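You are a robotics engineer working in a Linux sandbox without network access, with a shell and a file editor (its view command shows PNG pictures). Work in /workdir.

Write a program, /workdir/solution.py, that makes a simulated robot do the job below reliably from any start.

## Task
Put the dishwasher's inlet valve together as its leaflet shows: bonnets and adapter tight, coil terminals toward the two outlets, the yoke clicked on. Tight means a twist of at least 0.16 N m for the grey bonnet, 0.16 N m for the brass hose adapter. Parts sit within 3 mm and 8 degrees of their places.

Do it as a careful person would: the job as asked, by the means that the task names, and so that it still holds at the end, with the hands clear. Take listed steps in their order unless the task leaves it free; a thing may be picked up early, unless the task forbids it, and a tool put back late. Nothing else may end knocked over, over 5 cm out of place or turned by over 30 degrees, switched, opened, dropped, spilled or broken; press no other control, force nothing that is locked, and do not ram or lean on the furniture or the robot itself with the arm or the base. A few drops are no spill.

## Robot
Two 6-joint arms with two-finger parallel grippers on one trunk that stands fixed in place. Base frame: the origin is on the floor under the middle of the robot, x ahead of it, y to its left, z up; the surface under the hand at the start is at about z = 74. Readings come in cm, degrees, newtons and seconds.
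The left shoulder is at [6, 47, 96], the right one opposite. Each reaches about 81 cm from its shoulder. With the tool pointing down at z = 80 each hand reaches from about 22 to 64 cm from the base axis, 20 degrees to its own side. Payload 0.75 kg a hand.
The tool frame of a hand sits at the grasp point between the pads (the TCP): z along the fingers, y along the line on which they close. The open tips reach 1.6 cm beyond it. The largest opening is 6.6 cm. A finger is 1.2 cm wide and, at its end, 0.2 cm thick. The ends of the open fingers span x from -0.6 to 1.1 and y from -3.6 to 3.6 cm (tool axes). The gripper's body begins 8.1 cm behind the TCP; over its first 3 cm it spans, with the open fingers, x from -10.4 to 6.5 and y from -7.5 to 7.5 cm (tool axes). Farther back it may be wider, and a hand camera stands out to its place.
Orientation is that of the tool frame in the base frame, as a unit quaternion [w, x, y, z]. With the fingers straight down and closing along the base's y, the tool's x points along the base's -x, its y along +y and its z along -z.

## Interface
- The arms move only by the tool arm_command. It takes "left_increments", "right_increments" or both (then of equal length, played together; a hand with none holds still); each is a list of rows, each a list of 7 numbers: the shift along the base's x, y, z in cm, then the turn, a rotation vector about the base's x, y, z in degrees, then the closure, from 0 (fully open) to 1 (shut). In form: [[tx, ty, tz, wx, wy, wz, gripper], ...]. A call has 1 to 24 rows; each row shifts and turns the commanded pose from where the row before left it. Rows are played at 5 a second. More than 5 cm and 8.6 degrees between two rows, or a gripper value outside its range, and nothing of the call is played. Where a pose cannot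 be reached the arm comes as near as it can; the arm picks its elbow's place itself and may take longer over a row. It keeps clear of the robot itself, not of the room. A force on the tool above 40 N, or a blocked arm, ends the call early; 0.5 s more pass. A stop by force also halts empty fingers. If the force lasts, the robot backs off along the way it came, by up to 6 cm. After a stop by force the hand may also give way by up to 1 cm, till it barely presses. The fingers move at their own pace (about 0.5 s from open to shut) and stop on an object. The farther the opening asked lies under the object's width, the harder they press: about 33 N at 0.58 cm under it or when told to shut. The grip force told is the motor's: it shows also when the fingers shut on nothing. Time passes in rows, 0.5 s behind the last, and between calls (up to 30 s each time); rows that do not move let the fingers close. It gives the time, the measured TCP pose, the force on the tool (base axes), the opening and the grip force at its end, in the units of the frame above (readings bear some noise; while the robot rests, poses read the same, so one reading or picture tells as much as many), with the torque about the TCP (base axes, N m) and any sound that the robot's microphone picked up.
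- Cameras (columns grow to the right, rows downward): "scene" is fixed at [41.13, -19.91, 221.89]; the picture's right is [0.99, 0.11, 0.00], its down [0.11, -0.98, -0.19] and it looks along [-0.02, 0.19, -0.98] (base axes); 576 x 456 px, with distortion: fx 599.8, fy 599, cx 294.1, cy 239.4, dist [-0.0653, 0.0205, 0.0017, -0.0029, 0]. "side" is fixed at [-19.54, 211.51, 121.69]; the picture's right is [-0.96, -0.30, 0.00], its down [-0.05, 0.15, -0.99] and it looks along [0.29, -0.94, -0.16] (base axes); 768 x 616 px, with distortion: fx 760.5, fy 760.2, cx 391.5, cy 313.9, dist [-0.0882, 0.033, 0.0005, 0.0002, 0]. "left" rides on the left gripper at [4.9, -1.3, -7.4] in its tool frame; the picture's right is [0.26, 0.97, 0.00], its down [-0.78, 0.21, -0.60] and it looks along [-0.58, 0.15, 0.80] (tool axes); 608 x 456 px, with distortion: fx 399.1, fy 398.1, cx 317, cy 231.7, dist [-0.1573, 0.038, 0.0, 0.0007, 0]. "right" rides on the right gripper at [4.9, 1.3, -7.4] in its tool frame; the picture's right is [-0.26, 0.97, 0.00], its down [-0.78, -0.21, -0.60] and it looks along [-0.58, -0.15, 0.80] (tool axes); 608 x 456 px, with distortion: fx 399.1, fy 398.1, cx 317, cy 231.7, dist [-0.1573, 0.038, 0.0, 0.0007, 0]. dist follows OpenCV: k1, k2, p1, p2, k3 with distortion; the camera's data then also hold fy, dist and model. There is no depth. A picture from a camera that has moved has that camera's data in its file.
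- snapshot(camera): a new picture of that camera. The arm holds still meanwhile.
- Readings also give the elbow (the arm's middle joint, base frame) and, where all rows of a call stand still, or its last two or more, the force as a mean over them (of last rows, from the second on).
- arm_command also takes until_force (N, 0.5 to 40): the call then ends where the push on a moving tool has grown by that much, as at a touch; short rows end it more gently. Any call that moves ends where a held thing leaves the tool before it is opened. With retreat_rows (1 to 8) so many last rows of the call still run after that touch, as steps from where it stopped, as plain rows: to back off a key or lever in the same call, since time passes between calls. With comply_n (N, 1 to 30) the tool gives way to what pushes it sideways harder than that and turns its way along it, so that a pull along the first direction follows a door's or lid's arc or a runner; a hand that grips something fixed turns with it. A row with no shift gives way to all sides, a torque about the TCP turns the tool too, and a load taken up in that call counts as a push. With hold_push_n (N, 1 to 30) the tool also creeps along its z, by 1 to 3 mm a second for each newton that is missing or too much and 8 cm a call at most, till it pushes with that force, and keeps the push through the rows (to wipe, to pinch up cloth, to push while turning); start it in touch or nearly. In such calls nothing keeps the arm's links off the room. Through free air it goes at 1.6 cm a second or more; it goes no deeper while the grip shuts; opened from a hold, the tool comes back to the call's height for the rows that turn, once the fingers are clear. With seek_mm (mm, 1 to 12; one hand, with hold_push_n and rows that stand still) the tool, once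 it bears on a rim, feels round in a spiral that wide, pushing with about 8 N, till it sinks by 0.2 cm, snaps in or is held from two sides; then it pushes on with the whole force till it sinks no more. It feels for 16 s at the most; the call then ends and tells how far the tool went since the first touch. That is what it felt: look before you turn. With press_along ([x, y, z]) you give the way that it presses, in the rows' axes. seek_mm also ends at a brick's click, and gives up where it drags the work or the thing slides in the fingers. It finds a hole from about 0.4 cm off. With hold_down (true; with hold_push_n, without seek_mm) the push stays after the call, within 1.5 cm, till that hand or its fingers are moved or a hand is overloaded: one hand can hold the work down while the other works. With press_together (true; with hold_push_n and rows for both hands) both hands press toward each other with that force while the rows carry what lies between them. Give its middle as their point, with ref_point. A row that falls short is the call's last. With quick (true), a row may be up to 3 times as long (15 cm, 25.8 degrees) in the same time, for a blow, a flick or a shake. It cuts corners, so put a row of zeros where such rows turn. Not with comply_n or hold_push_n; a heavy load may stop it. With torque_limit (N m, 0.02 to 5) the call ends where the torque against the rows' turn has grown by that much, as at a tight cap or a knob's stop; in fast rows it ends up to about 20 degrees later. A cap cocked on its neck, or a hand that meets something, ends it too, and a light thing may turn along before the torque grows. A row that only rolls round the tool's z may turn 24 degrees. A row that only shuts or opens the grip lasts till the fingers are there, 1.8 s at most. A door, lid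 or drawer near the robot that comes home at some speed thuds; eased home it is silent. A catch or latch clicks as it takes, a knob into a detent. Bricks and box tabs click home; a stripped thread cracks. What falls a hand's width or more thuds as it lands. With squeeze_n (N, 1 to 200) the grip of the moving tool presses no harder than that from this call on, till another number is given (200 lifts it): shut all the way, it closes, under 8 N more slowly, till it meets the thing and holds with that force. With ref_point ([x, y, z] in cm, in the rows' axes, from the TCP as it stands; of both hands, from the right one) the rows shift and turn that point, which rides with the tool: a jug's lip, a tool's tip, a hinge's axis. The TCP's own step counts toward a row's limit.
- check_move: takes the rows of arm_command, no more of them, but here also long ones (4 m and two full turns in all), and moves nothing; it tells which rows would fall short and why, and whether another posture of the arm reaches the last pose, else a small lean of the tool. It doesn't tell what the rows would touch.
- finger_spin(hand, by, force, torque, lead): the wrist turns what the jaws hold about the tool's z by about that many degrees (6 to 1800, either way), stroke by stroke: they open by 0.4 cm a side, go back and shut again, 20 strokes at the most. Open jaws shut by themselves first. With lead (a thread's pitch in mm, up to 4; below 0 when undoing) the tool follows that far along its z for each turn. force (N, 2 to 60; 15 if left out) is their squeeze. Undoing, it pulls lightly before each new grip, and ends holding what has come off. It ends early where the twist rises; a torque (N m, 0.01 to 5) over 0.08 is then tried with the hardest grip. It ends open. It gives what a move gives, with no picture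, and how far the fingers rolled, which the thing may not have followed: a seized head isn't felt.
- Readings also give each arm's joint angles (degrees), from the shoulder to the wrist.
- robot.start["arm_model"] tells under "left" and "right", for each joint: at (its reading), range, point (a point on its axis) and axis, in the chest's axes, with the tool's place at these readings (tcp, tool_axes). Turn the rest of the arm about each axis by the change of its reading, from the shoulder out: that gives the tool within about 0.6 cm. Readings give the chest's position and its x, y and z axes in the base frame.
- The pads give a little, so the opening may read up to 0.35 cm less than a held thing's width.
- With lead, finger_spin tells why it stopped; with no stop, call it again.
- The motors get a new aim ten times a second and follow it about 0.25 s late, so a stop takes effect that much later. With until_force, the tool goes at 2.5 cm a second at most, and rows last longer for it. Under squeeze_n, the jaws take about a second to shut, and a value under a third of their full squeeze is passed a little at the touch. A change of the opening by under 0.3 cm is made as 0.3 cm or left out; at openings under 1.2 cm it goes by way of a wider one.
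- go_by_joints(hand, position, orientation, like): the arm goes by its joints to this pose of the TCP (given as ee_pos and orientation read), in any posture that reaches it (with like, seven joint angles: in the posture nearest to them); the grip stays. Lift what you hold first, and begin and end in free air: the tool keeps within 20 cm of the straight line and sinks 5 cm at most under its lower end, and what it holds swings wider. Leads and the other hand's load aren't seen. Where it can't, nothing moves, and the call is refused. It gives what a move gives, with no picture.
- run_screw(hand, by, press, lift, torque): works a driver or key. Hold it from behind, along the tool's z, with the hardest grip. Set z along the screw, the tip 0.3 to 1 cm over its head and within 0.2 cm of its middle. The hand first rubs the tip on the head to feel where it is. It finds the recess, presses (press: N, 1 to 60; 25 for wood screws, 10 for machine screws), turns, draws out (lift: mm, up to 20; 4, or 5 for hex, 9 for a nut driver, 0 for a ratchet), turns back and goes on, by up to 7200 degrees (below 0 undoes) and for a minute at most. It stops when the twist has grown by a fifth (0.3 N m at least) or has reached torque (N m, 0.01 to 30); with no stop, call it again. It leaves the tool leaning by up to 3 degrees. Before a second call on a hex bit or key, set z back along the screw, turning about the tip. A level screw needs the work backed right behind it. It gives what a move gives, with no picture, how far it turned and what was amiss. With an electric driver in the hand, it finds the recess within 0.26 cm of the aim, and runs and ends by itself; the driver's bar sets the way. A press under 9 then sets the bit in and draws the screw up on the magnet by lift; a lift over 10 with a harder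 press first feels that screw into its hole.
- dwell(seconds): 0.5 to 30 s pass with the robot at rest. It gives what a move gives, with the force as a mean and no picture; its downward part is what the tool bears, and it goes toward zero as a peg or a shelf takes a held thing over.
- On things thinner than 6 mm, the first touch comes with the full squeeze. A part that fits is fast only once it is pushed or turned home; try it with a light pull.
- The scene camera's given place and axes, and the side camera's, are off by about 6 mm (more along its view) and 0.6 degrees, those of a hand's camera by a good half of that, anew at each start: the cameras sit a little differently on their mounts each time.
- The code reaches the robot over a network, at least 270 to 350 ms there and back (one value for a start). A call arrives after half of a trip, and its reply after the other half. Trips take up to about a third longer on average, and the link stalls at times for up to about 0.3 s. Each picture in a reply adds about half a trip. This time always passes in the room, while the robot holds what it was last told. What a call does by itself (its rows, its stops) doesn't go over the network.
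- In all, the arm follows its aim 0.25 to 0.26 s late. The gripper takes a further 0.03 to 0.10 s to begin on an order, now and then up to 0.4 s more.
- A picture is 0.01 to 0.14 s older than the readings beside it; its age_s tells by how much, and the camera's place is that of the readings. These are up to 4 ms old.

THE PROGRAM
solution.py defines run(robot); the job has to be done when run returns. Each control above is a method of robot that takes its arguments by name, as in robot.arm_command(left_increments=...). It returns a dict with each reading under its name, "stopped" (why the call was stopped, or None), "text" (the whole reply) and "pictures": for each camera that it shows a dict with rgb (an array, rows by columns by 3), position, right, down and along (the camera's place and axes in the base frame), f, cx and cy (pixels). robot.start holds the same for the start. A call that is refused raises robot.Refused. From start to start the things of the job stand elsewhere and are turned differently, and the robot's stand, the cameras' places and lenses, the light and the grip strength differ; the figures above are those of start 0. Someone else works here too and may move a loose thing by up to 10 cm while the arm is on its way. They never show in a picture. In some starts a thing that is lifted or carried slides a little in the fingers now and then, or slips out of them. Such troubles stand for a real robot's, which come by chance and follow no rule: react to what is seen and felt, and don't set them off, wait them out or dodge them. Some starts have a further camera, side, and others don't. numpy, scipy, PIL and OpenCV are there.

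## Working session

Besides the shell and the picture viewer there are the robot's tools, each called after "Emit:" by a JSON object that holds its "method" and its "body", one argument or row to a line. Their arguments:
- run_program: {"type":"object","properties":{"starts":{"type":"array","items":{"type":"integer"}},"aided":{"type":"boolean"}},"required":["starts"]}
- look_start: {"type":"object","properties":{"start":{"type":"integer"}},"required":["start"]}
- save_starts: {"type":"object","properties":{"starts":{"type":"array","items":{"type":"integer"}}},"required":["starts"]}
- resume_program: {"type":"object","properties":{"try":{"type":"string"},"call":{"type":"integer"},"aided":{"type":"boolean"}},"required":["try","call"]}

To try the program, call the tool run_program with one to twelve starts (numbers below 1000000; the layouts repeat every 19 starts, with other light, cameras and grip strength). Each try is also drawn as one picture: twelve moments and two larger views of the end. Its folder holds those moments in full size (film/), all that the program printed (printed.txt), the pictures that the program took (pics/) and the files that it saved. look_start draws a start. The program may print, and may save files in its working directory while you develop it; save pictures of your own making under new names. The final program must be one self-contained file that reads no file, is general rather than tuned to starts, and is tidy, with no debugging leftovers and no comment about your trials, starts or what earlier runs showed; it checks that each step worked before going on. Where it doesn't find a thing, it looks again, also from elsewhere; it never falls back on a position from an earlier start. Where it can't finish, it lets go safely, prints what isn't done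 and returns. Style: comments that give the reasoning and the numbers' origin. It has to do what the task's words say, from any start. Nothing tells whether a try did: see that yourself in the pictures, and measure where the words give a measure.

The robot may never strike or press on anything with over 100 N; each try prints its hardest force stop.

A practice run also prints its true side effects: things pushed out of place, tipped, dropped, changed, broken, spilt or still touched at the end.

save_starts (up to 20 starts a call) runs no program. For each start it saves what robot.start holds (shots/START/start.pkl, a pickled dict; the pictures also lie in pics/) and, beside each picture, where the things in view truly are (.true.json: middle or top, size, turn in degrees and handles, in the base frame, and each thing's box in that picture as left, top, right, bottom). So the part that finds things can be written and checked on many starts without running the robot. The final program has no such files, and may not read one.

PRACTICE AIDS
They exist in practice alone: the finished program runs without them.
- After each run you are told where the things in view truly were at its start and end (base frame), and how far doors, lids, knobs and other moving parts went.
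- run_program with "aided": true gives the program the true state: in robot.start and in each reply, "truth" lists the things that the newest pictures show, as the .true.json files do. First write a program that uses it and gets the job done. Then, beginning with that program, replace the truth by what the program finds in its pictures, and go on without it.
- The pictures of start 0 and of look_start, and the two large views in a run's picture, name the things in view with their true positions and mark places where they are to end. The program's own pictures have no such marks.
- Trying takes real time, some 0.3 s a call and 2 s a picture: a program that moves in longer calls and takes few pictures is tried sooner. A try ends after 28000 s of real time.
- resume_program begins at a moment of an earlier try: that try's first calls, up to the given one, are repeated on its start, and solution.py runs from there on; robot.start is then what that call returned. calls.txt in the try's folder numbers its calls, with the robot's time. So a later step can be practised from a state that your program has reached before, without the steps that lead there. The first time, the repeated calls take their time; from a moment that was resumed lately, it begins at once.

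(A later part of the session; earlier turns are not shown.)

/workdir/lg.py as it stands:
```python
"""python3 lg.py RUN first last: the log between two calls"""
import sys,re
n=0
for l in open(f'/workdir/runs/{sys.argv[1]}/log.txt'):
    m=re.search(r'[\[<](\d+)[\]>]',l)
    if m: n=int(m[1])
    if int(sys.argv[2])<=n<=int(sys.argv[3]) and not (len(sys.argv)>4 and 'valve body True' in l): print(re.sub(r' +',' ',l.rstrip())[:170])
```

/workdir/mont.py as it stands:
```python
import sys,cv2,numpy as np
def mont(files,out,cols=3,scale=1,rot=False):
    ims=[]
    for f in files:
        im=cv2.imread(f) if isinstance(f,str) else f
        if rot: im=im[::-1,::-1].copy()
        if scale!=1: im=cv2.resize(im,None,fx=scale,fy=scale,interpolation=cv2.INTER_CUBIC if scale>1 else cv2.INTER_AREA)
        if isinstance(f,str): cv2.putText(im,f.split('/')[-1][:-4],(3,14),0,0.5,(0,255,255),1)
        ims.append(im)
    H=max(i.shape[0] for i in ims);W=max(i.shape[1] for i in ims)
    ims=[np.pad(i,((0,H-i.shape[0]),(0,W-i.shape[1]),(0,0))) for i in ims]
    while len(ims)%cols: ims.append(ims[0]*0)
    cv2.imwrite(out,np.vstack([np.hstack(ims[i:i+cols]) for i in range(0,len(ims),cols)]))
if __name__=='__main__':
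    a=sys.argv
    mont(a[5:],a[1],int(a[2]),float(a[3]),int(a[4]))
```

```bash
cd /workdir; cat src/j_job.py; rm -f v/a.png; python3 - <<'E'
import cv2,numpy as np
ims=[cv2.imread(f'runs/052_start44/{n}.png') for n in ('jump_505_plunger','miss_518_plunger','jump_523_plunger','jump_689_plunger')]
cv2.imwrite('v/a.png',np.vstack([np.hstack(ims[:2]),np.hstack(ims[2:])]))
E
```

```text
# ----------------------------------------------------------------------------
# Handling parts
# ----------------------------------------------------------------------------
PITCH = 0.2   # of both threads
TWIST = 0.22  # N m: the 0.16 that is asked for, and twice the scatter of the torque reading


def likeliest_centre(struck):
    """Where a seat is likeliest to be, from where it is seen, once a part has struck its rim at some places.

    The pictures are good to about 0.6 mm, and a part finds its way in from about 0.8 mm off.
    """
    spots = np.mgrid[-10:11, -10:11].reshape(2, -1).T * 0.02
    odds = np.exp(-np.sum(spots ** 2, 1) / (2 * 0.06 ** 2))
    for place in struck:
        odds *= 1 - np.exp(-(np.linalg.norm(spots - place, axis=1) / 0.08) ** 4)
    return spots[odds.argmax()]


class Hands:
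    """The single motions of the job."""

    def __init__(self, bench, planner):
        self.bench, self.body, self.planner = bench, bench.body, planner

    def descend(self, arm, goal, gate, tolerance, *focus, spare=0.0):
        """Takes aim `gate` cm over the pose that `goal` gives, checks by eye, and comes down to it in one stroke.

        If it feels nothing there, it goes on by `spare` cm. Returns how far over the pose it ends.
        """
        for attempt in range(6):
            if apply(goal(), HAND_POINTS)[:, 2].min() < TABLE:
                raise Trouble(f"the {arm.name} hand would come down on the table")
            arm.aim(shift(z=gate) @ goal(), tolerance * (1 + attempt / 5))
            self.bench.look(arm, *focus)
            miss = arm.miss(shift(z=gate) @ goal())
            if norm(miss[:2]) < tolerance * (1.5 + attempt / 4) and abs(miss[2]) < 0.3:
                break
        arm.stroke(gate - miss[2])
        # The elbow's friction may hold the hand some millimetres short; a touch reads 5 N or more.
        if (short := spare - arm.miss(goal())[2]) > 0.2 and arm.force[2] < 4.5:
            arm.bear_down(min(short, 1.0))
        return -arm.miss(goal())[2]

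    def gate(self, tool, width, held=None):
        """The least height over a pose at which a hand that is still a little off touches nothing."""
        points = hand_points(round(float(width), 1))
        if held is not None:
            points = np.r_[points, apply(held.local, held.kind.points[::3])]
        points = apply(tool, points)
        clear = (height for height in np.arange(0.8, 5, 0.4) if self.bench.gap(points + height * Z, [held]) > 0.7)
        return next(clear, 5)

    def grip(self, arm, part, grasp, width, squeeze):
        """Closes the fingers on a part, with the tool at `grasp` in the part's frame."""
        focus = [self.body, part] if part.parent is self.body else [part]

        def goal():
            return shift(z=0.1) @ part.pose @ grasp  # the arm settles by 1 mm as the fingers shut

        self.bench.park(busy=arm)
        gate = self.gate(goal(), width)
        self.bench.travel(arm, shift(z=gate + STROKE) @ goal())
        arm.open(width + GAP)
        self.bench.look(arm, *focus)
        if self.descend(arm, goal, gate, 0.1, *focus) > 0.4:
            raise Trouble(f"the fingers didn't get down to the {part.kind.name}")
        if norm((arm.pose - goal())[:3, 3]) > 0.2:
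            arm.aim(goal(), 0.1)
        arm.shut(squeeze)
        if not -0.45 < arm.width - width < 0.25:
            part.lost = True
            raise Trouble(f"the fingers didn't close squarely on the {part.kind.name}")

    def take(self, arm, part, grasp, width):
        self.grip(arm, part, grasp, width, part.kind.squeeze)
        if part.kind.round:
            # A round part's own turn is arbitrary: from here on its y runs across the fingers, as in the grasps.
            spin = turn((heading(grasp[:3, 1] if abs(grasp[2, 1]) < 0.5 else grasp[:3, 0]) - 90) * Z)
            part.local, grasp = part.local @ spin, inv(spin) @ grasp
        arm.sounds = ""
        part.attach(arm.tool)
        part.loosen((0.06, 0.3, 0.05, 2, 1, 2))
        arm.held = part
        self.centre_in_hand(arm, part, apply(grasp, PAD))

    def centre_in_hand(self, arm, part, point):
        """The pads have centred the part between them and squared it up."""
        closing = part.local[1, :3]
        axis = np.round(closing) if abs(closing).max() > 0.9 else closing
        squared = pose(rotation=swing(part.local[:3, :3] @ axis, Y))
        pivot = apply(part.local, point)
        centred = pose(pivot * (1, 0, 1)) @ squared @ pose(-pivot) @ part.local
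        information = np.zeros((6, 6))
        information[:3, :3] = np.outer(axis, axis) / 0.02 ** 2
        information[3:, 3:] = (np.eye(3) - np.outer(axis, axis)) / 0.7 ** 2
        self.bench.belief.update(part, arm.tool, centred, information)

    def let_go(self, arm):
        """Opens the fingers a little and draws them up. What they held stays where it is."""
        width = min(arm.width + GAP, WIDEST)
        for _ in range(5):
            arm.open(width)
            if arm.width > width - GAP / 2:
                break
            # Fingertips that went down into a bore jam as they open, and would lift the valve by its wall.
            arm.shut(DIAPHRAGM.squeeze)
            arm.lift(0.25)
            self.body.loosen(self.body.rest_sigma(0.5, self.body.local))
        if arm.held:
            arm.held.attach(None)
        arm.held = None
        arm.lift(4.0)

    def set_down(self, arm):
        """Puts the held part on the table, in the handiest place and stance that its grasp allows."""
        part, width = arm.held, arm.width + 0.1
        hold = (arm, part, inv(part.local), width, *self.planner.spots(part))
        _, stance, rest = self.planner.place_option(*hold)
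        if stance is None:
            part.lost = True  # there is no telling how it will come to rest
            _, stance, rest = self.planner.place_option(*hold, as_held=True)
        if stance is None:
            raise NoWay(f"there is no room for the {part.kind.name}")

        def goal():
            return shift(z=-0.05) @ stance @ inv(part.local)

        gate = self.gate(goal(), width, part)
        self.bench.travel(arm, shift(z=gate + STROKE) @ goal())
        self.bench.look(arm, part)
        try:
            self.descend(arm, goal, gate, 0.2, part)
        except Touch:
            part.lost = True  # it hangs lower than it seemed, and is on the table already
        moved = (part.pose - stance)[:2, 3]
        self.let_go(arm)
        self.planner.reserved = self.planner.reserved[:0]
        if not part.lost:
            part.put(shift(*moved) @ rest, 0.4 + 0.04 * angle_between(stance[:3, 2], rest[:3, 2]))
            self.bench.face(arm, part.middle)
            self.bench.look(arm, part)

    def put_down_here(self, arm):
        """Lowers the held part till it touches what is under it, and lets it go."""
        height = apply(arm.held.pose, arm.held.kind.points)[:, 2].min() - TABLE
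        arm.play([np.r_[0, 0, -0.4, 0, 0, 0]] * (int(height / 0.4) + 1), until_force=10)
        self.let_go(arm)

    def slide_body(self, arm, handle, grasp, width, place):
        self.grip(arm, handle, grasp, width, 200)
        hold = inv(self.body.pose) @ arm.pose
        # A hair's lift keeps the arm's sag from pressing the body onto the table.
        arm.slide(shift(z=0.2) @ place @ hold, 0.5)
        place = arm.pose @ inv(hold)
        self.body.put(shift(*place[:2, 3], TABLE) @ turn(heading(place[:3, 0]) * Z), 1.0)
        self.let_go(arm)
        self.bench.face(arm, self.body.middle, 22)
        self.bench.look(arm, self.body)

    def insert(self, arm, seat, spin):
        """Brings the held part into its seat, down to where it can be let go or screwed."""
        part, body, screws, struck = arm.held, self.body, seat.kind.screws, []

        def tool_at(height):
            return body.pose @ shift(*(seat.at + likeliest_centre(struck)), height) @ spin @ inv(part.local)

        self.bench.travel(arm, tool_at(seat.gates[0] + STROKE))
        self.bench.look(arm, body, part)
        for gate, end in zip(seat.gates, seat.gates[1:]):
            if self.descend(arm, lambda: tool_at(end), gate - end, 0.1, body, part) > 1:
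                part.loosen(part.slack())
                raise Trouble(f"the {part.kind.name} didn't pass over what is in its seat")
        # The seats leave half a millimetre of room, which is also the arm's scatter, so a stroke may end on the rim.
        # It goes only so far past the mouth that it would press there with about 10 N.
        # Pressed and turned there, a part would get cocked: it has to be down on its thread first.
        end = seat.free - 0.2 if screws else max(seat.free, seat.mouth - 0.9)
        while len(struck) < 4:
            self.descend(arm, lambda: tool_at(end), seat.gates[-1] - end, 0.04, body, part, spare=0 if screws else 0.4)
            self.bench.look(arm, part)
            place = inv(body.pose) @ part.pose
            if seat.entered(place):
                if end > seat.free + 0.1:
                    arm.sink(np.minimum(np.arange(0.4, end - seat.free + 1.2, 0.4), end - seat.free))
                return
            struck.append(place[:2, 3] - seat.at)
            # A part that strikes a rim may shove the body, or shift between the fingers.
            body.loosen(body.rest_sigma(0.05, body.local))
            part.loosen(part.slack())
            arm.lift(STROKE + seat.gates[-1] - place[2, 3])
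            self.bench.look(arm, body, part)
        raise Trouble(f"the {part.kind.name} didn't enter its seat")

    def roll(self, arm, seat, idle, pull):
        """Turns the gripped part as far as the hand can roll, or till it is tight. Returns the twist reached.

        Pressing down lets friction on the mat hold the body against the twist, up to about 0.3 N m; beyond that
        the body turns along, which spares the thread. `idle` gathers the torques read while the thread runs
        free, which are mostly the wrist's own friction.
        """
        twists = []
        while (room := JOINT_HIGH[5] - 10 - arm.joints[5]) > 8 and len(twists) < 5:
            axis, start = joint_frames(arm.shoulder, arm.joints)[-1][:3, 2], arm.joints[5]
            # The last turn before the seat goes in short calls, so that the body isn't swung far.
            free_run = 0 if twists else (seat.free - seat.home) / PITCH * 360 - 70 - seat.turned
            count = int(np.clip(min(room, free_run) / 4, 2, 21))
            rows = [np.r_[pull / 3, 0, 0, 0]] * 3 + [np.r_[0, 0, 0, 4 * axis]] * count
            stopped = arm.play(rows, hold_push_n=seat.kind.screws[2], torque_limit=0.12 if count > 2 else 0.5)
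            reading, pull = float(arm.torque @ -axis), 0 * pull
            twist = reading - np.median(idle or [0.12])
            seat.turned += arm.joints[5] - start
            if twist > TWIST and twists:
                return twist
            if stopped or twist > 0.08:
                twists.append(twist)
            else:
                twists.clear()
                idle.append(reading)
        return np.mean(twists[-3:]) if len(twists) > 3 else 0.0

    def screw_grasp(self, arm, part):
        """The grasp on the roll axis, with the hand rolled as far back as it goes."""
        height, width, _ = part.kind.screws
        upright = pose(apply(part.pose, (0, 0, height))) @ DOWN @ shift(0, 0, 0.6 - TIP)
        back = JOINT_LOW[5] + 10 - arm.tool.joints_for(upright)[5]
        return inv(part.pose) @ upright @ turn(back * Z), width

    def screw(self, seat):
        arm, part, idle = self.planner.worker, seat.part, []
        # The press bends the arm outward by about 4 mm at each stroke, and the body would creep away with it.
        station = part.middle - 0.4 * toward(heading(part.middle - arm.shoulder))
        for _ in range(9):  # five or six strokes should do
            if arm.closure < 1:
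                self.grip(arm, part, *self.screw_grasp(arm, part), 200)
            else:
                arm.shut(200)
            turned, pull = seat.turned, (station - part.middle) * (1, 1, 0)
            twist = self.roll(arm, seat, idle, unit(pull) * min(norm(pull), 1.0))
            sunk = min(PITCH * (seat.turned - turned) / 360, part.local[2, 3] - seat.home)
            part.local = shift(z=-sunk) @ part.local
            part.loosen((0, 0, 0.05, 0, 0, 0))
            self.body.loosen(np.multiply((0.25, 0.25, 0, 0, 0, 1.5), 3 if twist else 1), part.middle)
            self.let_go(arm)
            self.bench.look(arm, self.body, part)
            if twist > 0.2 and part.local[2, 3] < seat.home + 0.25:
                return
        seat.part = None  # it runs beside its thread, so it is taken off and fitted anew
        raise Trouble(f"the {part.kind.name} doesn't get tight")

    def click(self, seat):
        """Presses the yoke down, harder and harder, till its catches click."""
        arm = self.planner.worker
        if arm.closure < 1:
            _, arm, *hold = self.planner.direct([seat.part], seat)
            self.grip(arm, *hold, 200)

        def clicked():
            return "snap" in arm.sounds or "click" in arm.sounds

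        for press in (12, 21, 30):
            if not clicked():
                arm.play([np.zeros(6)] * 12, hold_push_n=press, press_along=[0, 0, -1])
        if not clicked():
            arm.play([np.r_[0, 0, -0.15, 0, 0, 0]] * 20, until_force=38)
        self.let_go(arm)
        self.body.loosen((0.25, 0.25, 0, 0, 0, 1.5))
        self.bench.look(arm, self.body, seat.part)
        if not clicked():
            raise Trouble("the yoke didn't click")
```

View /workdir/v/a.png

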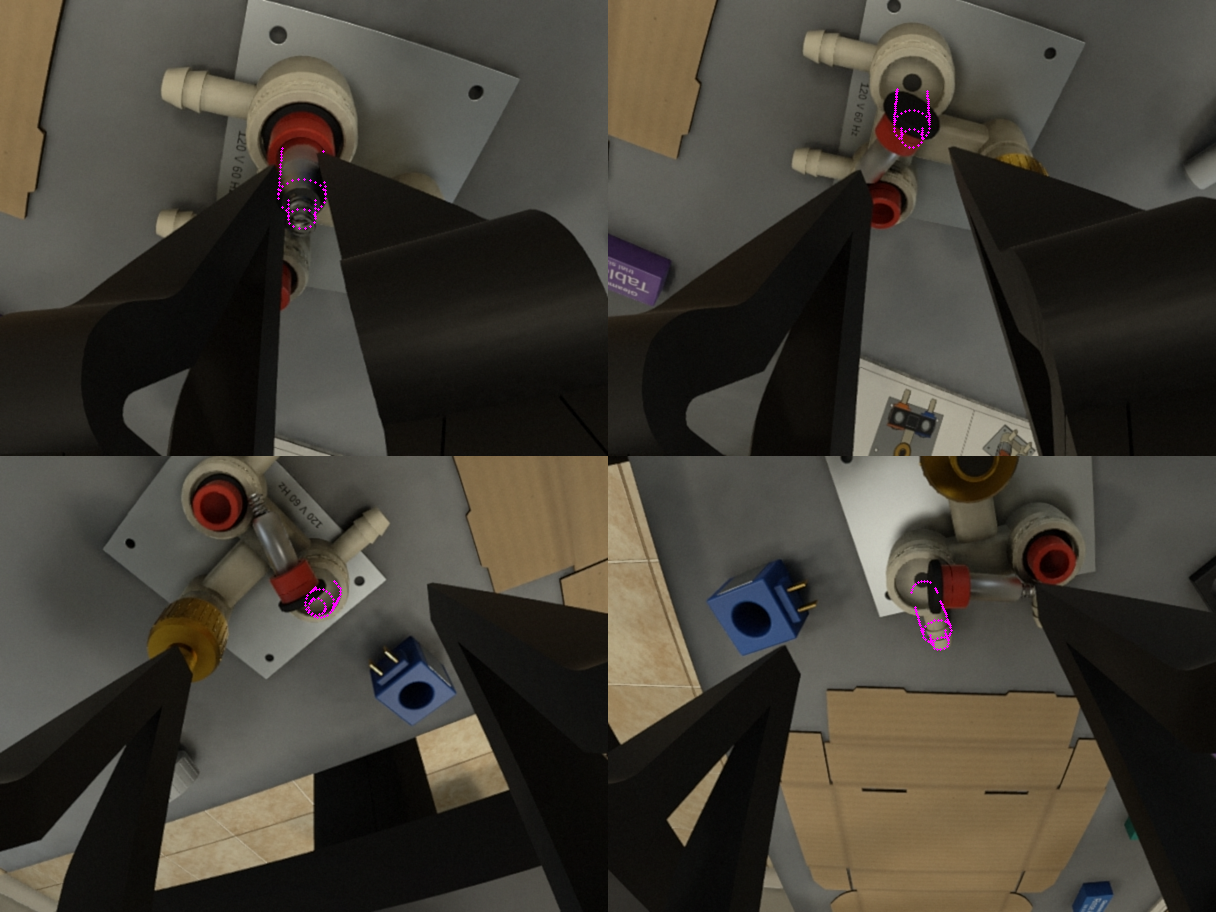

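```bash
cd /workdir; sed -n 195,266p src/e_parts.py; grep -n -i -A12 "def plunger_shape" src/e_parts.py; grep -n -A4 "^PLUNGER" src/e_parts.py; python3 lg.py 052_start67 355 450 x | cut -c1-200
```

```text
    pinches = [*(((0, 0, 2.0), toward(angle), 5.0) for angle in (45, 135)),
               by_ends(3.0, 1.3), by_ends(3.0, -1.3), by_ends(3.0, y=-1.3), ((0, -2.1, 1.95), X, 2.22),
               *(((0, y, z), X, 3.62) for y in (-1.2, 1.2) for z in (0.6, 2.4)),
               *(((x, 0, 1.5), Y, 3.62) for x in (-1.6, 1.6))]
    return Kind(name, coil_shape(), [((0, 0, 2.0), X, 3.62), by_ends(3.0, y=1.2)], pinches,
                [(-90 * X, 1), (180 * X, 2), (90 * Y, 2), (-90 * Y, 2)], lean=15)


BODY = Kind("valve body", body_shape(), [((*INLET, 4.0), toward(a), 2.66) for a in (90, 45, 135, 0)], squeeze=200)
RESTRICTOR = round_kind("restrictor", restrictor_shape(), [(1.1, 1.9), (0.65, 1.9)], [by_ends(1.3)], (90, 180),
                        lean=20, squeeze=12, slant=30)
STRAINER = round_kind("strainer", strainer_shape(), [(1.55, 1.92), (1.0, 1.92)], [by_ends(2.0, 0.5)], (90, 180),
                      lean=15, squeeze=12)
ADAPTER = round_kind("adapter", adapter_shape(), [(1.4, 3.44)],
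                     [((0, 0, 3.4), Y, 1.38), by_wall(1.36, 1.72, 0.4), ((0, 0, 0.6), Y, 3.44)], (90,),
                     lean=15, screws=(1.5, 3.44, 12))
DIAPHRAGM = round_kind("diaphragm", diaphragm_shape(), [(1.2, 1.89), (0.15, 2.4)], [by_ends(1.6, 0.5)], (100, 180),
                       lean=20, squeeze=12, sunk=SEAT_RIM - SEAT_FLOOR)
PLUNGER = round_kind("plunger", plunger_shape(), [(2.4, 1.19), (1.6, 1.19)],
                     [((0, 0, 0.6), Y, 1.19), ((0, 0, 3.0), Y, 1.19)], (90,), squeeze=15, least_support=0.27)
BONNET = round_kind("bonnet", bonnet_shape(), [(4.3, 1.91), (3.3, 1.91), (1.1, 4.26)],
                    [by_wall(1.73, 2.115, 0.4), ((0, 0, 5.4), Y, 1.91)], (107,), lean=20, screws=(2.65, 1.91, 15))
BLUE_COIL, ORANGE_COIL = coil_kind("blue coil"), coil_kind("orange coil")
YOKE = Kind("yoke", yoke_shape(),
            [((0, 0, 1.5), Y, 1.94), ((0, 0, 1.5), X, 2.18), ((0, 0, 0.39), Y, 3.0), by_ends(0.78, 3.0, 0.9)],
            [((4.0, 0, 0.39), Y, 3.0), by_ends(0.78, 3.0, -0.9)],
            [(180 * X, 2), (90 * Y, 1), (90 * X, 1), (114 * X, 1)], 2, 15)
BLOCK = Kind("plunger block", block_shape(), turns=2)


class Seat:
    """A part's place in the valve. Heights are those of the part's underside over the table.

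    gates: the heights just above each edge that it has to pass, where the hand takes aim. mouth: the last of
    these edges. free: where it is let go, or where its thread begins. home: where it ends.
    """

    def __init__(self, kind, at, gates, mouth, free, home):
        self.kind, self.at, self.gates, self.mouth, self.free, self.home = kind, at, gates, mouth, free, home
        self.part, self.turned, self.done = None, 0.0, False

    def take_in(self, part, body):
        """Declares a part that has just been let go to be in this seat."""
        self.part, self.turned = part, 0.0
        part.lodge(body, shift(*self.at, self.free if self.kind.screws else self.home))

    def entered(self, place):
        """Whether a held part is past the mouth; one that tips on a rim lets the hand sink aside or too deep."""
        return (self.home - 0.3 < place[2, 3] < self.mouth - 0.13 and norm(place[:2, 3] - self.at) < 0.4
                and angle_between(place[:3, 2], Z) < 12)

    def holds(self, place):
        """Whether a part at a place in the body is in this seat, well within the 3 mm and 8 degrees allowed.

        What is still to be screwed or pressed home need only be past the mouth.
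        """
        top = self.mouth - 0.13 if self.kind.screws or self.kind is YOKE else self.home + 0.3
        askew = np.abs(wrap(heading(place[:3, 0]), 360 / len(self.kind.spins))) * (not self.kind.round)
        return (norm(place[:2, 3] - self.at) < 0.25 and place[2, 3] < top
                and angle_between(place[:3, 2], Z) < 6 and askew < 5)


def leaflet_steps():
    """The steps in the leaflet's order. Seen from the outlets, it has the blue coil on the left."""
    return [Seat(RESTRICTOR, INLET, [5.55], INLET_RIM, 4.55, 2.6),
            Seat(STRAINER, INLET, [5.55], INLET_RIM, 4.15, 3.9),
            Seat(ADAPTER, INLET, [6.45], INLET_RIM, 4.8, 4.0),
            *(Seat(DIAPHRAGM, at, [3.95], SEAT_RIM, 2.9, 2.8) for at in SEATS),
            *(Seat(PLUNGER, at, [4.95], 4.15, 3.65, 3.6) for at in SEATS),
            *(Seat(BONNET, at, [8.15, 5.8], 3.5, 3.2, 2.6) for at in SEATS),
            *(Seat(kind, at, [9.2], 8.6, 4.75, 4.6) for kind, at in zip((BLUE_COIL, ORANGE_COIL), SEATS)),
            Seat(YOKE, (0.0, 0.0), [9.2], 8.6, 7.7, 7.6)]
74:def plunger_shape():
75-    s = Shape(0.15)
76-    # The polished wall mirrors the table and often fades into it; the spring on top always glints.
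77-    for radius, z0, z1, wall, rims in ((0.595, 0.08, 3.15, 0.3, (0.3, 0.1)), (0.33, 3.2, 3.92, 1.5, (0, 2))):
78-        s.tube(0, radius, z0, z1)
79-        s.wall(radius, z0, radius, z1, weight=wall)
80-        for z, weight in zip((z0, z1), rims):
81-            s.ring(radius, z, weight=weight)
82-    return s.done()
83-
84-
85-def bonnet_shape():
86-    s = Shape(0.2)
213:PLUNGER = round_kind("plunger", plunger_shape(), [(2.4, 1.19), (1.6, 1.19)],
214-                     [((0, 0, 0.6), Y, 1.19), ((0, 0, 3.0), Y, 1.19)], (90,), squeeze=15, least_support=0.27)
215-BONNET = round_kind("bonnet", bonnet_shape(), [(4.3, 1.91), (3.3, 1.91), (1.1, 4.26)],
216-                    [by_wall(1.73, 2.115, 0.4), ((0, 0, 5.4), Y, 1.91)], (107,), lean=20, screws=(2.65, 1.91, 15))
217-BLUE_COIL, ORANGE_COIL = coil_kind("blue coil"), coil_kind("orange coil")
 [355] aimed [ 0.4 -0. 0.1]
 [356] plunger True s0.71v0.94 d [ 0.1 0. -0.1] err[-1.9 0.1 -1.3] tilt 0/1
 [357] bear 0.45 F [ 1.1 -0.3 2.2]
 [358] down 1.3 [ 1.1 -0. -0.5] F [ 1.3 -0.6 4.1] true [-3.12 0.03 5.6 ] t0 y73 body[43.8, 18.4] -94.0
 [359] plunger True s0.66v0.87 d [-0.1 0. -0.1] err[-2.5 0.1 -0.1] tilt 0/0
 [359] inserted [-3.07 0.04 3.58] true [-3.12 0.03 5.6 ] t0 y73 body[43.8, 18.4] -94.0
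 [362] plunger True s0.69v0.93 d [ 0.2 0.3 -0.1] err[-2.8 -0.2 -0. ] tilt 1/0
== [362] t=1038 done plunger [-3.05 0.01 3.59] true [-3.12 0.03 5.6 ] t0 y73 body[43.8, 18.4] -94.0
 [362] to grip plunger left at [55.45 6.2 75.99] tilt 15 pitch 15
 [365] plunger True s0.58v1.00 s0.61v1.00 d [-0.1 -0.1 -0. ] err[-1.6 0.9 -0.1] tilt 0/0
 [368] aimed [0.3 0.8 1.3]
 [369] plunger True s0.51v1.00 s0.51v1.00 d [-0. 0. -0.] err[-1.6 0.9 -0.1] tilt 0/0
 [371] aimed [-0.4 -0.2 -0.7]
 [372] plunger True s0.60v1.00 s0.60v1.00 d [ 0. 0. -0.] err[-1.6 0.9 -0.1] tilt 0/0
 [373] down 2.8 [-1.2 0.4 -1.1] F [-2.8 2.1 2.9]
 [374] shut 1.07
 [374] gripped plunger left tilt 15 pitch 15 w 1.07/1.19 at [55.28 6.26 77. ] q [-39. 65. 38. -4. 62. 7.]
 [376] plunger True s0.39v0.97 s0.57v0.95 s0.65v0.92 d [-3.3 2.4 0.5] err[-5.1 4.6 9.4] tilt 24/0
 [376] to set down
 [378] plunger True s0.65v1.00 d [ 0.5 -0.2 -1.6] err[-1.1 -0.1 9.7] tilt 3/23
 [383] aimed [ 0.7 -0.6 1.6]
 [384] plunger True s0.62v1.00 s0.31v1.00 s0.64v1.00 d [ 0.4 -0.1 2. ] err[-0.3 -0.3 11.2] tilt 0/29
 [386] aimed [0.5 0.2 0.4]
 [387] plunger True s0.61v1.00 s0.35v1.00 s0.60v1.00 d [-0. 0. 1.] err[ 0.1 -1.2 10.8] tilt 1/43
 [388] down 0.8 [ 0.3 -0.4 0.2] F [-0.4 -0.8 7.3] true [10.94 -8.81 1.2 ] t71 y153 body[43.8, 18.4] -94.0
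 [393] plunger True s0.33v1.00 s0.36v1.00 d [-7.6 7.9 -0. ] err[-5.3 3.6 14. ] tilt 0/90
 [393] set down [31.29 9.78 85.43]
 [393] to grip plunger left at [32.27 8.76 76. ] tilt 0 pitch 0
 [396] plunger True s0.37v1.00 s0.56v1.00 d [-4.5 6.6 -0.4] err[-9.8 10.2 13.6] tilt 2/90
 [398] aimed [ 0.6 0. -0.4]
 [399] plunger True s0.45v1.00 s0.48v1.00 d [ 0.2 -0.6 -1.5] err[-9.5 9.5 12.1] tilt 3/90
 [400] down 2.8 [-0.8 2.1 -0.4] F [-0.7 -0.5 2.9]
 [401] aimed [-0.5 0.1 0.5]
 [402] shut 0.0
!! [402] Setback: the fingers didn't close squarely on the plunger.
 [404] to relocate plunger [31.85 9.35 75.81]
 [415] find plunger True [32.63 8.49 74.64] err[-1.7 0.9 0.4] tilt 89/90
 [415] relocated plunger lost=False [32.63 8.49 74.64] err[-1.7 0.9 0.4] tilt 89/90
 [415] to grip plunger left at [32.63 8.49 74.64] tilt 44 pitch 45
 [419] plunger None s0.00v0.07 d [0. 0. 0.] err[-1.7 0.9 0.4] tilt 89/90
 [421] aimed [ 0.3 -0.5 0.5]
 [422] plunger False s0.24v1.00 s0.30v1.00 d [0. 0. 0.] err[-1.7 0.9 0.4] tilt 89/90
!! [422] Setback: the plunger isn't where it should be.
 [423] to relocate plunger [32.63 8.49 74.64]
 [434] find plunger True [32.78 8.63 74.62] err[-0.2 2.3 0.3] tilt 90/90
 [434] relocated plunger lost=False [32.78 8.63 74.62] err[-0.2 2.3 0.3] tilt 90/90
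 [434] to grip plunger left at [32.78 8.63 74.62] tilt 45 pitch 45
 [438] plunger None s0.00v0.06 d [0. 0. 0.] err[-0.2 2.3 0.3] tilt 90/90
 [442] aimed [0.2 0.1 1.4]
 [443] plunger False s0.21v1.00 s0.40v1.00 d [0. 0. 0.] err[-0.2 2.3 0.3] tilt 90/90
!! [443] Setback: the plunger isn't where it should be.
 [444] to relocate plunger [32.78 8.63 74.62]
```

```bash
cd /workdir; rm -f v/a.png; python3 rp.py 052_start67 3 0.75 372 376 378 387 393 422; cat rp.py | head -30
```

```text
"""pictures of a run by call number"""
import glob,json,sys,cv2,numpy as np
from mont import mont
def files(run):
    calls=[int(l.split()[0]) for l in open(f'/workdir/runs/{run}/calls.txt') if 'snapshot' in l]
    F=sorted((f for f in glob.glob(f'/workdir/runs/{run}/pics/*.png') if not f.split('/')[-1].startswith('000')),key=lambda f:int(f.split('/')[-1].split('_')[0]))
    return dict(zip(calls,F))
def data(f):
    d=json.load(open(f[:-4]+'.json')); d['rgb']=cv2.imread(f)[:,:,::-1]; return d
if __name__=='__main__':
    F=files(sys.argv[1]); ims=[]
    for c in sys.argv[4:]:
        im=cv2.imread(F[int(c)]); cv2.putText(im,c,(3,20),0,.7,(0,255,255),2); ims.append(im)
    mont(ims,'/workdir/v/a.png',int(sys.argv[2]),float(sys.argv[3]))
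```

View /workdir/v/a.png

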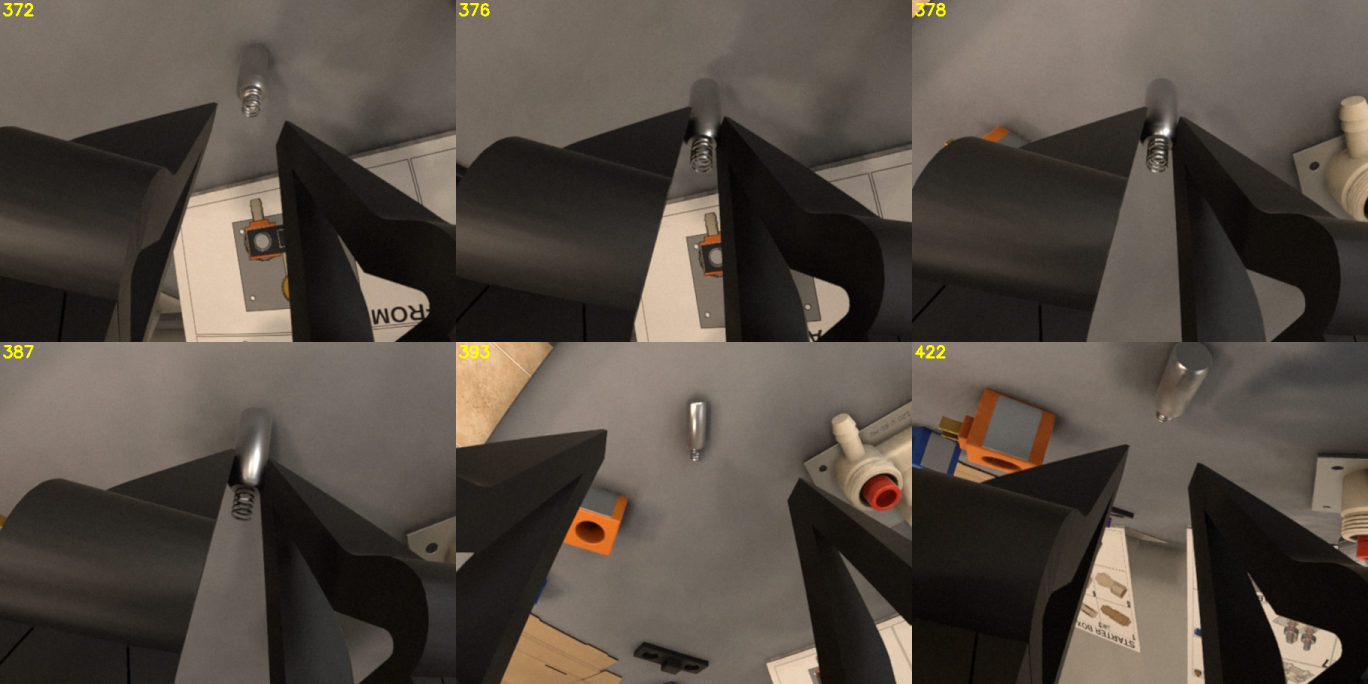

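```bash
cd /workdir; rm -f v/a.png; python3 - <<'E'
import cv2,numpy as np
def crop(f,c,r=110):
    im=cv2.imread(f); m=np.all(im==(255,0,255),2); ys,xs=np.nonzero(m); cy,cx=int(ys.mean()),int(xs.mean())
    im=cv2.copyMakeBorder(im,r,r,r,r,cv2.BORDER_CONSTANT); o=cv2.resize(im[cy:cy+2*r,cx:cx+2*r],None,fx=1.5,fy=1.5); cv2.putText(o,c,(3,18),0,.55,(0,255,255),1); return o
L=[('67','jump_376'),('67','jump_393'),('67','miss_422'),('67','miss_443'),('69','miss_417'),('69','miss_560'),('69','miss_690'),('69','jump_694'),('65','miss_761'),('65','jump_783'),('70','jump_463'),('44','jump_483')]
ims=[crop(f'runs/052_start{s}/{n}_plunger.png',s+' '+n) for s,n in L]
cv2.imwrite('v/a.png',np.vstack([np.hstack(ims[i:i+4]) for i in (0,4,8)]))
E
python3 lg.py 052_start69 395 740 x | grep -v aimed | cut -c1-170
```

```text
 [396] shut 1.83
 [396] gripped diaphragm left tilt 15 pitch 15 w 1.83/1.89 at [58.54 17.06 76.64] q [-31. 54. 63. 7. 45. -2.]
 [398] diaphragm True s0.82v0.91 d [ 0.2 0. -0.3] err[ -7.8 -14.8 -0.4] tilt 1/0
 [398] to insert
 [401] diaphragm True s0.76v0.90 d [-0. -0. -0.1] err[-9.4 -9.3 -0.4] tilt 1/1
 [407] diaphragm True s0.74v0.91 d [-0. -0. -0.1] err[-9. -9.9 -0.6] tilt 0/1
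 [408] bear 0.39 F [ 0.4 -1. 2.4]
 [409] down 1.1 [ 1.4 0.1 -1.7] F [ 1.7 -1. 2.6] true [ 2.93 -0.12 3.6 ] t0 y-24 body[41.3, 13.1] 169.0
 [410] diaphragm True s0.67v0.79 d [-0. -0.1 0. ] err[ -9.5 -10.3 -0.7] tilt 0/0
 [410] inserted [ 2.94 -0. 2.72] true [ 2.93 -0.12 3.6 ] t0 y-24 body[41.3, 13.1] 169.0
 [413] diaphragm True s0.77v0.87 d [0.5 0.3 0. ] err[ -9.6 -10. 0.1] tilt 0/0
== [413] t=1224 done diaphragm [ 2.96 -0.03 2.8 ] true [ 2.93 -0.12 3.6 ] t0 y-24 body[41.3, 13.1] 169.0
 [413] to grip plunger right at [50.38 -7.05 75.97] tilt 15 pitch 15
 [417] plunger False s0.25v1.00 s0.33v1.00 d [0. 0. 0.] err[-13.2 -12.5 -0.3] tilt 0/0
!! [417] Setback: the plunger isn't where it should be.
 [417] to relocate plunger [50.38 -7.05 75.97]
 [521] find plunger False [50.38 -7.05 75.97] err[-13.2 -12.5 -0.3] tilt 0/0
 [521] VALVE search plunger False 0.32 true [-13.82 17.92 2. ] t0 y-31 body[41.3, 13.1] 169.0
 [536] find plunger True [50.18 -6.87 75.98] err[-15.2 -10.7 -0.2] tilt 0/0
 [536] relocated plunger lost=False [50.18 -6.87 75.98] err[-15.2 -10.7 -0.2] tilt 0/0
 [536] to grip plunger right at [50.18 -6.87 75.98] tilt 15 pitch 15
 [539] plunger True s0.27v1.00 s0.30v0.99 d [-1.3 -0.4 -0.1] err[-16.6 -11.1 -0.2] tilt 0/0
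 [542] plunger True s0.32v1.00 s0.31v1.00 d [-0.8 -0.8 -0.2] err[-17.4 -11.9 -0.4] tilt 0/0
 [544] plunger True s0.34v1.00 s0.37v1.00 d [ 0.3 0.2 -0.1] err[-17. -11.7 -0.6] tilt 1/0
 [545] down 2.8 [ 0.5 -0.2 0.7] F [ 0.1 -0.1 1.5]
 [546] shut 1.08
 [546] gripped plunger right tilt 15 pitch 15 w 1.08/1.19 at [50. -7.04 77.45] q [42. 56. 56. 1. 54. 12.]
 [548] plunger True s0.52v0.97 s0.54v0.98 s0.51v0.95 d [1. 0.4 2.5] err[-16. -11.5 1.8] tilt 2/1
 [548] to set down
 [550] plunger True s0.57v0.97 s0.64v0.97 s0.50v0.94 d [ 0.3 0.2 -1.5] err[-13.4 -8. 0.5] tilt 2/2
 [554] plunger True s0.61v0.98 s0.64v0.95 s0.48v1.00 d [0.3 0.2 1. ] err[-13.5 -8.2 1.5] tilt 1/4
 [555] down 0.8 [-0.8 0.1 2.3] F [-0.8 -2.7 5.4] true [ 2.94 12.41 2. ] t4 y-16 body[41.3, 13.1] 169.0
 [560] plunger False s0.25v1.00 s0.27v1.00 d [0. 0. 0.] err[-12.9 -6.9 0. ] tilt 0/0
!! [560] Setback: the plunger isn't where it should be.
 [560] to relocate plunger [34.92 2.01 76. ]
 [565] find plunger True [35.04 1.64 75.98] err[-11.6 -10.6 -0.2] tilt 0/0
 [565] relocated plunger lost=False [35.04 1.64 75.98] err[-11.6 -10.6 -0.2] tilt 0/0
 [565] to grip plunger left at [35.04 1.64 75.98] tilt 0 pitch 0
 [569] plunger True s0.65v1.00 d [-0.7 1.8 -0.1] err[-12.3 -8.9 -0.3] tilt 0/0
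 [574] plunger True s0.58v1.00 s0.55v1.00 d [ 0. -0.3 0.2] err[-12.3 -9.2 -0.1] tilt 0/0
 [575] down 2.8 [0.1 0.3 1.1] F [-0.2 -1.1 1.9]
 [576] shut 1.08
 [576] gripped plunger left tilt 0 pitch 0 w 1.08/1.19 at [34.84 1.79 77.4 ] q [-59. 50. 68. 6. 60. 37.]
 [578] plunger True s0.62v0.95 d [-0.2 0.7 0.6] err[-12.8 -9.9 0.2] tilt 0/0
 [578] to insert
 [581] plunger True s0.66v0.95 d [-0.2 0.1 0.1] err[ -9. -10.7 -0. ] tilt 0/1
 [587] plunger True s0.67v0.95 d [-0.1 0.1 0. ] err[ -9.2 -11.4 -0.5] tilt 0/0
 [588] bear 0.35 F [0.7 0.3 2. ]
 [589] down 1.3 [ 1.1 -0.2 -1.5] F [ 2. -1.1 5.3] true [-3.11 0.03 5.6 ] t0 y40 body[41.3, 13.1] 169.0
 [590] plunger True s0.59v0.89 s0.63v0.96 s0.63v0.96 d [ 0. 0. -0.3] err[-10. -10.8 -1.2] tilt 0/0
 [590] inserted [-3.08 0.05 3.45] true [-3.11 0.03 5.6 ] t0 y40 body[41.3, 13.1] 169.0
 [593] plunger True s0.81v0.97 d [-0.2 0.1 -0.5] err[ -9.8 -10. -0.2] tilt 1/0
== [593] t=1775 done plunger [-3. -0. 3.55] true [-3.01 0.05 5.6 ] t0 y40 body[41.3, 13.1] 169.0
 [593] to grip plunger left at [60.77 5.68 76. ] tilt 30 pitch 30
 [597] plunger True s0.82v1.00 d [ 0.5 0. -0.1] err[-10.9 -14.2 -0.1] tilt 0/0
 [600] plunger True s0.71v1.00 d [-0. -0.1 0. ] err[-10.9 -14.2 -0.1] tilt 0/0
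 [601] down 2.4 [ 0.4 1.7 -0.6] F [-2.2 1. 3. ]
 [602] shut 1.08
 [602] gripped plunger left tilt 30 pitch 30 w 1.08/1.19 at [59.87 6.24 77.6 ] q [-41. 63. 47. 20. 40. 153.]
 [604] plunger True s0.85v0.95 d [0.3 0.1 0.2] err[-11.6 -13.6 -0.2] tilt 0/1
 [604] to set down
 [608] plunger True s0.81v0.95 d [-0. -0. 0.2] err[-8.1 -8.4 -0.2] tilt 1/0
 [611] plunger True s0.84v0.94 d [ 0.1 -0. 0.1] err[-8.3 -9.5 0.3] tilt 0/1
 [612] down 0.8 [-0.6 -0.1 0.9] F [-3.9 1.3 4.6] true [ 7.73 -9.07 2. ] t1 y39 body[41.3, 13.1] 169.0
 [617] plunger True s0.56v1.00 s0.64v1.00 d [-0.4 -2.2 -0. ] err[ -8. -11.3 -0. ] tilt 0/0
 [617] set down [34.32 20.7 84.95]
 [617] to grip plunger left at [34.9 23.77 76. ] tilt 0 pitch 0
 [620] plunger True s0.69v1.00 d [ 0.4 2.3 -0.1] err[-7.6 -8.9 -0.1] tilt 1/0
 [624] plunger True s0.65v1.00 d [0.1 0. 0.1] err[-7.5 -8.9 -0. ] tilt 1/0
 [625] down 2.8 [ 1. 0.5 -1. ] F [-0.1 -0.6 2.7]
 [626] shut 1.08
 [626] gripped plunger left tilt 1 pitch 0 w 1.08/1.19 at [35.32 23.86 77.45] q [-40. 25. 117. 8. 35. 2.]
 [628] plunger True s0.64v0.95 d [ 0.6 -0.5 -1. ] err[-6.9 -8.5 -1.4] tilt 1/1
 [628] to insert
 [630] plunger True s0.61v0.96 s0.64v0.96 s0.70v0.96 d [-0. 0.1 0.2] err[-9.2 -9.5 -0.4] tilt 1/1
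 [635] plunger True s0.63v0.96 d [ 0. 0. -0.1] err[-9.8 -9.1 -1.2] tilt 1/0
 [638] plunger True s0.63v0.96 d [-0. 0. 0.1] err[-9. -9.2 -0.8] tilt 1/0
 [640] plunger True s0.59v0.96 s0.71v0.96 s0.68v0.96 d [ 0.1 -0. -0.2] err[-9.5 -8.8 -1.2] tilt 0/0
 [642] plunger True s0.63v0.96 d [0. 0. 0.] err[-9.5 -9.1 -1. ] tilt 0/0
 [643] down 1.3 [ 2.3 -1.8 5.4] F [ 0.2 -0.4 9.2] true [2.88 0.18 6.4 ] t1 y43 body[41.3, 13.1] 169.0
 [644] plunger True s0.59v0.96 s0.63v0.94 s0.61v0.92 d [0. 0.1 0.5] err[-8.7 -9.5 -1.2] tilt 1/1
 [646] plunger True s0.65v0.97 d [ 0.1 -0.1 -0.3] err[-9.2 -9.3 -1.3] tilt 1/1
 [652] plunger True s0.62v0.97 s0.61v0.96 s0.62v0.95 d [ 0.1 -0.1 -0.3] err[-9.5 -9.4 -1.7] tilt 0/0
 [658] plunger True s0.67v0.97 d [ 0.1 -0.1 -0.4] err[-9.1 -9.7 -2.3] tilt 0/0
 [664] plunger True s0.61v0.97 s0.64v0.96 s0.65v0.97 d [ 0.1 -0.1 -0.3] err[-9.2 -9.5 -2.5] tilt 0/1
 [666] plunger True s0.64v0.97 d [ 0.1 -0. -0.2] err[-8.5 -9.7 -2.7] tilt 1/1
 [668] plunger True s0.71v0.97 d [ 0.1 -0. -0.2] err[ -9. -10.3 -2.5] tilt 1/1
 [669] down 1.3 [ 1.4 -1.2 4.1] F [-0.4 0.5 8.4] true [3.09 0.12 6.4 ] t1 y44 body[41.4, 13.1] 169.0
 [670] plunger True s0.63v0.95 d [-0.1 0.1 0. ] err[-8.6 -9.3 -3.1] tilt 1/1
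 [672] plunger True s0.64v0.97 d [-0.1 0.1 -0.4] err[-8.4 -9.9 -3.1] tilt 1/0
 [678] plunger True s0.54v0.97 s0.63v0.95 s0.67v0.96 d [-0. 0. 0.3] err[-8.8 -9.8 -2.9] tilt 1/1
 [680] plunger True s0.57v0.97 s0.62v0.95 s0.66v0.95 d [ 0.1 -0.1 -0.1] err[-9.1 -9.4 -3.1] tilt 1/1
 [685] plunger True s0.66v0.97 d [ 0.1 -0.1 -0.2] err[ -8.3 -10.1 -2.7] tilt 1/0
 [686] down 1.3 [ 1.3 -0.3 3.7] F [-0.2 0.2 6.3] true [3.09 0.12 6.4 ] t1 y45 body[41.4, 13.1] 169.0
 [687] plunger True s0.60v0.95 s0.67v0.94 s0.69v0.93 d [-0. 0. -0.1] err[-8.5 -9.6 -3.8] tilt 1/1
 [687] inserted [2.9 0.07 4. ] true [3.09 0.12 6.4 ] t1 y45 body[41.4, 13.1] 169.0
 [690] plunger False s0.46v0.93 s0.69v1.00 d [0. 0. 0.] err[-15.3 -7.6 -1.7] tilt 0/19
!! [690] Setback: the plunger isn't where it should be.
 [690] to relocate plunger [37.67 14.04 79.63]
 [694] plunger True s0.30v0.88 s0.65v0.88 d [ 1.8 -0.7 -7.5] err[-13.4 -8.3 -9.2] tilt 14/19
 [697] plunger True s0.76v0.95 d [ 3.9 -0. 9.8] err[-9.5 -8.3 0.6] tilt 19/19
 [697] relocated plunger lost=False [38.25 13.97 79.86] err[-9.5 -8.3 0.6] tilt 19/19
 [700] plunger True s0.66v0.98 d [-0.3 -0.3 -0.4] err[-9.8 -8.5 0.2] tilt 19/19
 [702] plunger True s0.70v0.93 d [-0.2 0. -0.6] err[-10.1 -8.5 -0.4] tilt 19/19
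!! [702] Setback: the plunger doesn't sit well.
 [702] to grip plunger left at [38.19 13.95 79.76] tilt 4 pitch 15
 [705] plunger True s0.78v0.96 d [ 0.1 -0.1 0.1] err[-10. -8.6 -0.3] tilt 19/19
 [711] plunger True s0.78v0.97 d [ 0.1 -0. 0.1] err[-9.9 -8.7 -0.2] tilt 19/19
 [712] down 2.8 [ 0.7 0.9 -0.6] F [ 1.6 -0.3 1.8]
 [713] shut 1.08
 [713] gripped plunger left tilt 4 pitch 15 w 1.08/1.19 at [38.74 13.93 81.12] q [-46. 35. 88. 4. 57. -34.]
 [715] plunger True s0.33v0.99 s0.55v0.97 s0.23v0.93 d [-3.5 0.5 -2.7] err[ -7.5 -10.1 -0.7] tilt 17/3
 [715] to insert
 [717] plunger True s0.29v0.99 s0.69v1.00 d [-0.1 0.7 -2.6] err[ -9.2 -10.3 -2.6] tilt 21/19
!! [717] Setback: the left hand is too far off to take aim.
 [718] plunger True s0.69v1.00 d [ 0. 0. -0.1] err[ -8.3 -10.3 -2.6] tilt 21/19
 [718] to set down
 [720] plunger True s0.68v1.00 d [-0.4 0.2 3. ] err[-7.8 -8.2 0. ] tilt 1/2
 [723] plunger True s0.68v1.00 d [-0.2 0. 0.4] err[-7.5 -8.5 -0.1] tilt 1/0
 [724] down 0.8 [ 0.3 -0.5 0.6] F [-0.7 0.7 5.7] true [ 7.81 -8.95 2. ] t0 y27 body[41.4, 13.1] 169.0
 [729] plunger True s0.68v1.00 d [-0.9 0. -0. ] err[-7.6 -8.5 -0. ] tilt 0/0
 [729] set down [32.6 24.98 84.96]
 [729] to grip plunger left at [34.95 23.95 76. ] tilt 0 pitch 0
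 [732] plunger True s0.78v1.00 d [-0.1 0.1 -0. ] err[-7.7 -8.4 -0. ] tilt 0/0
 [735] plunger True s0.64v1.00 d [ 0. -0. -0.] err[-7.6 -8.5 -0.1] tilt 1/0
 [736] down 2.8 [0.4 0.9 0.2] F [ 0. -0.6 3.1]
 [737] shut 1.08
 [737] gripped plunger left tilt 1 pitch 0 w 1.08/1.19 at [35.23 23.76 77.55] q [-40. 24. 117. 7. 34. 18.]
 [739] plunger True s0.59v0.96 s0.59v0.96 s0.64v0.96 d [ 0.4 -0.4 -0.1] err[-7.4 -8.7 -0.3] tilt 1/1
 [739] to insert
```

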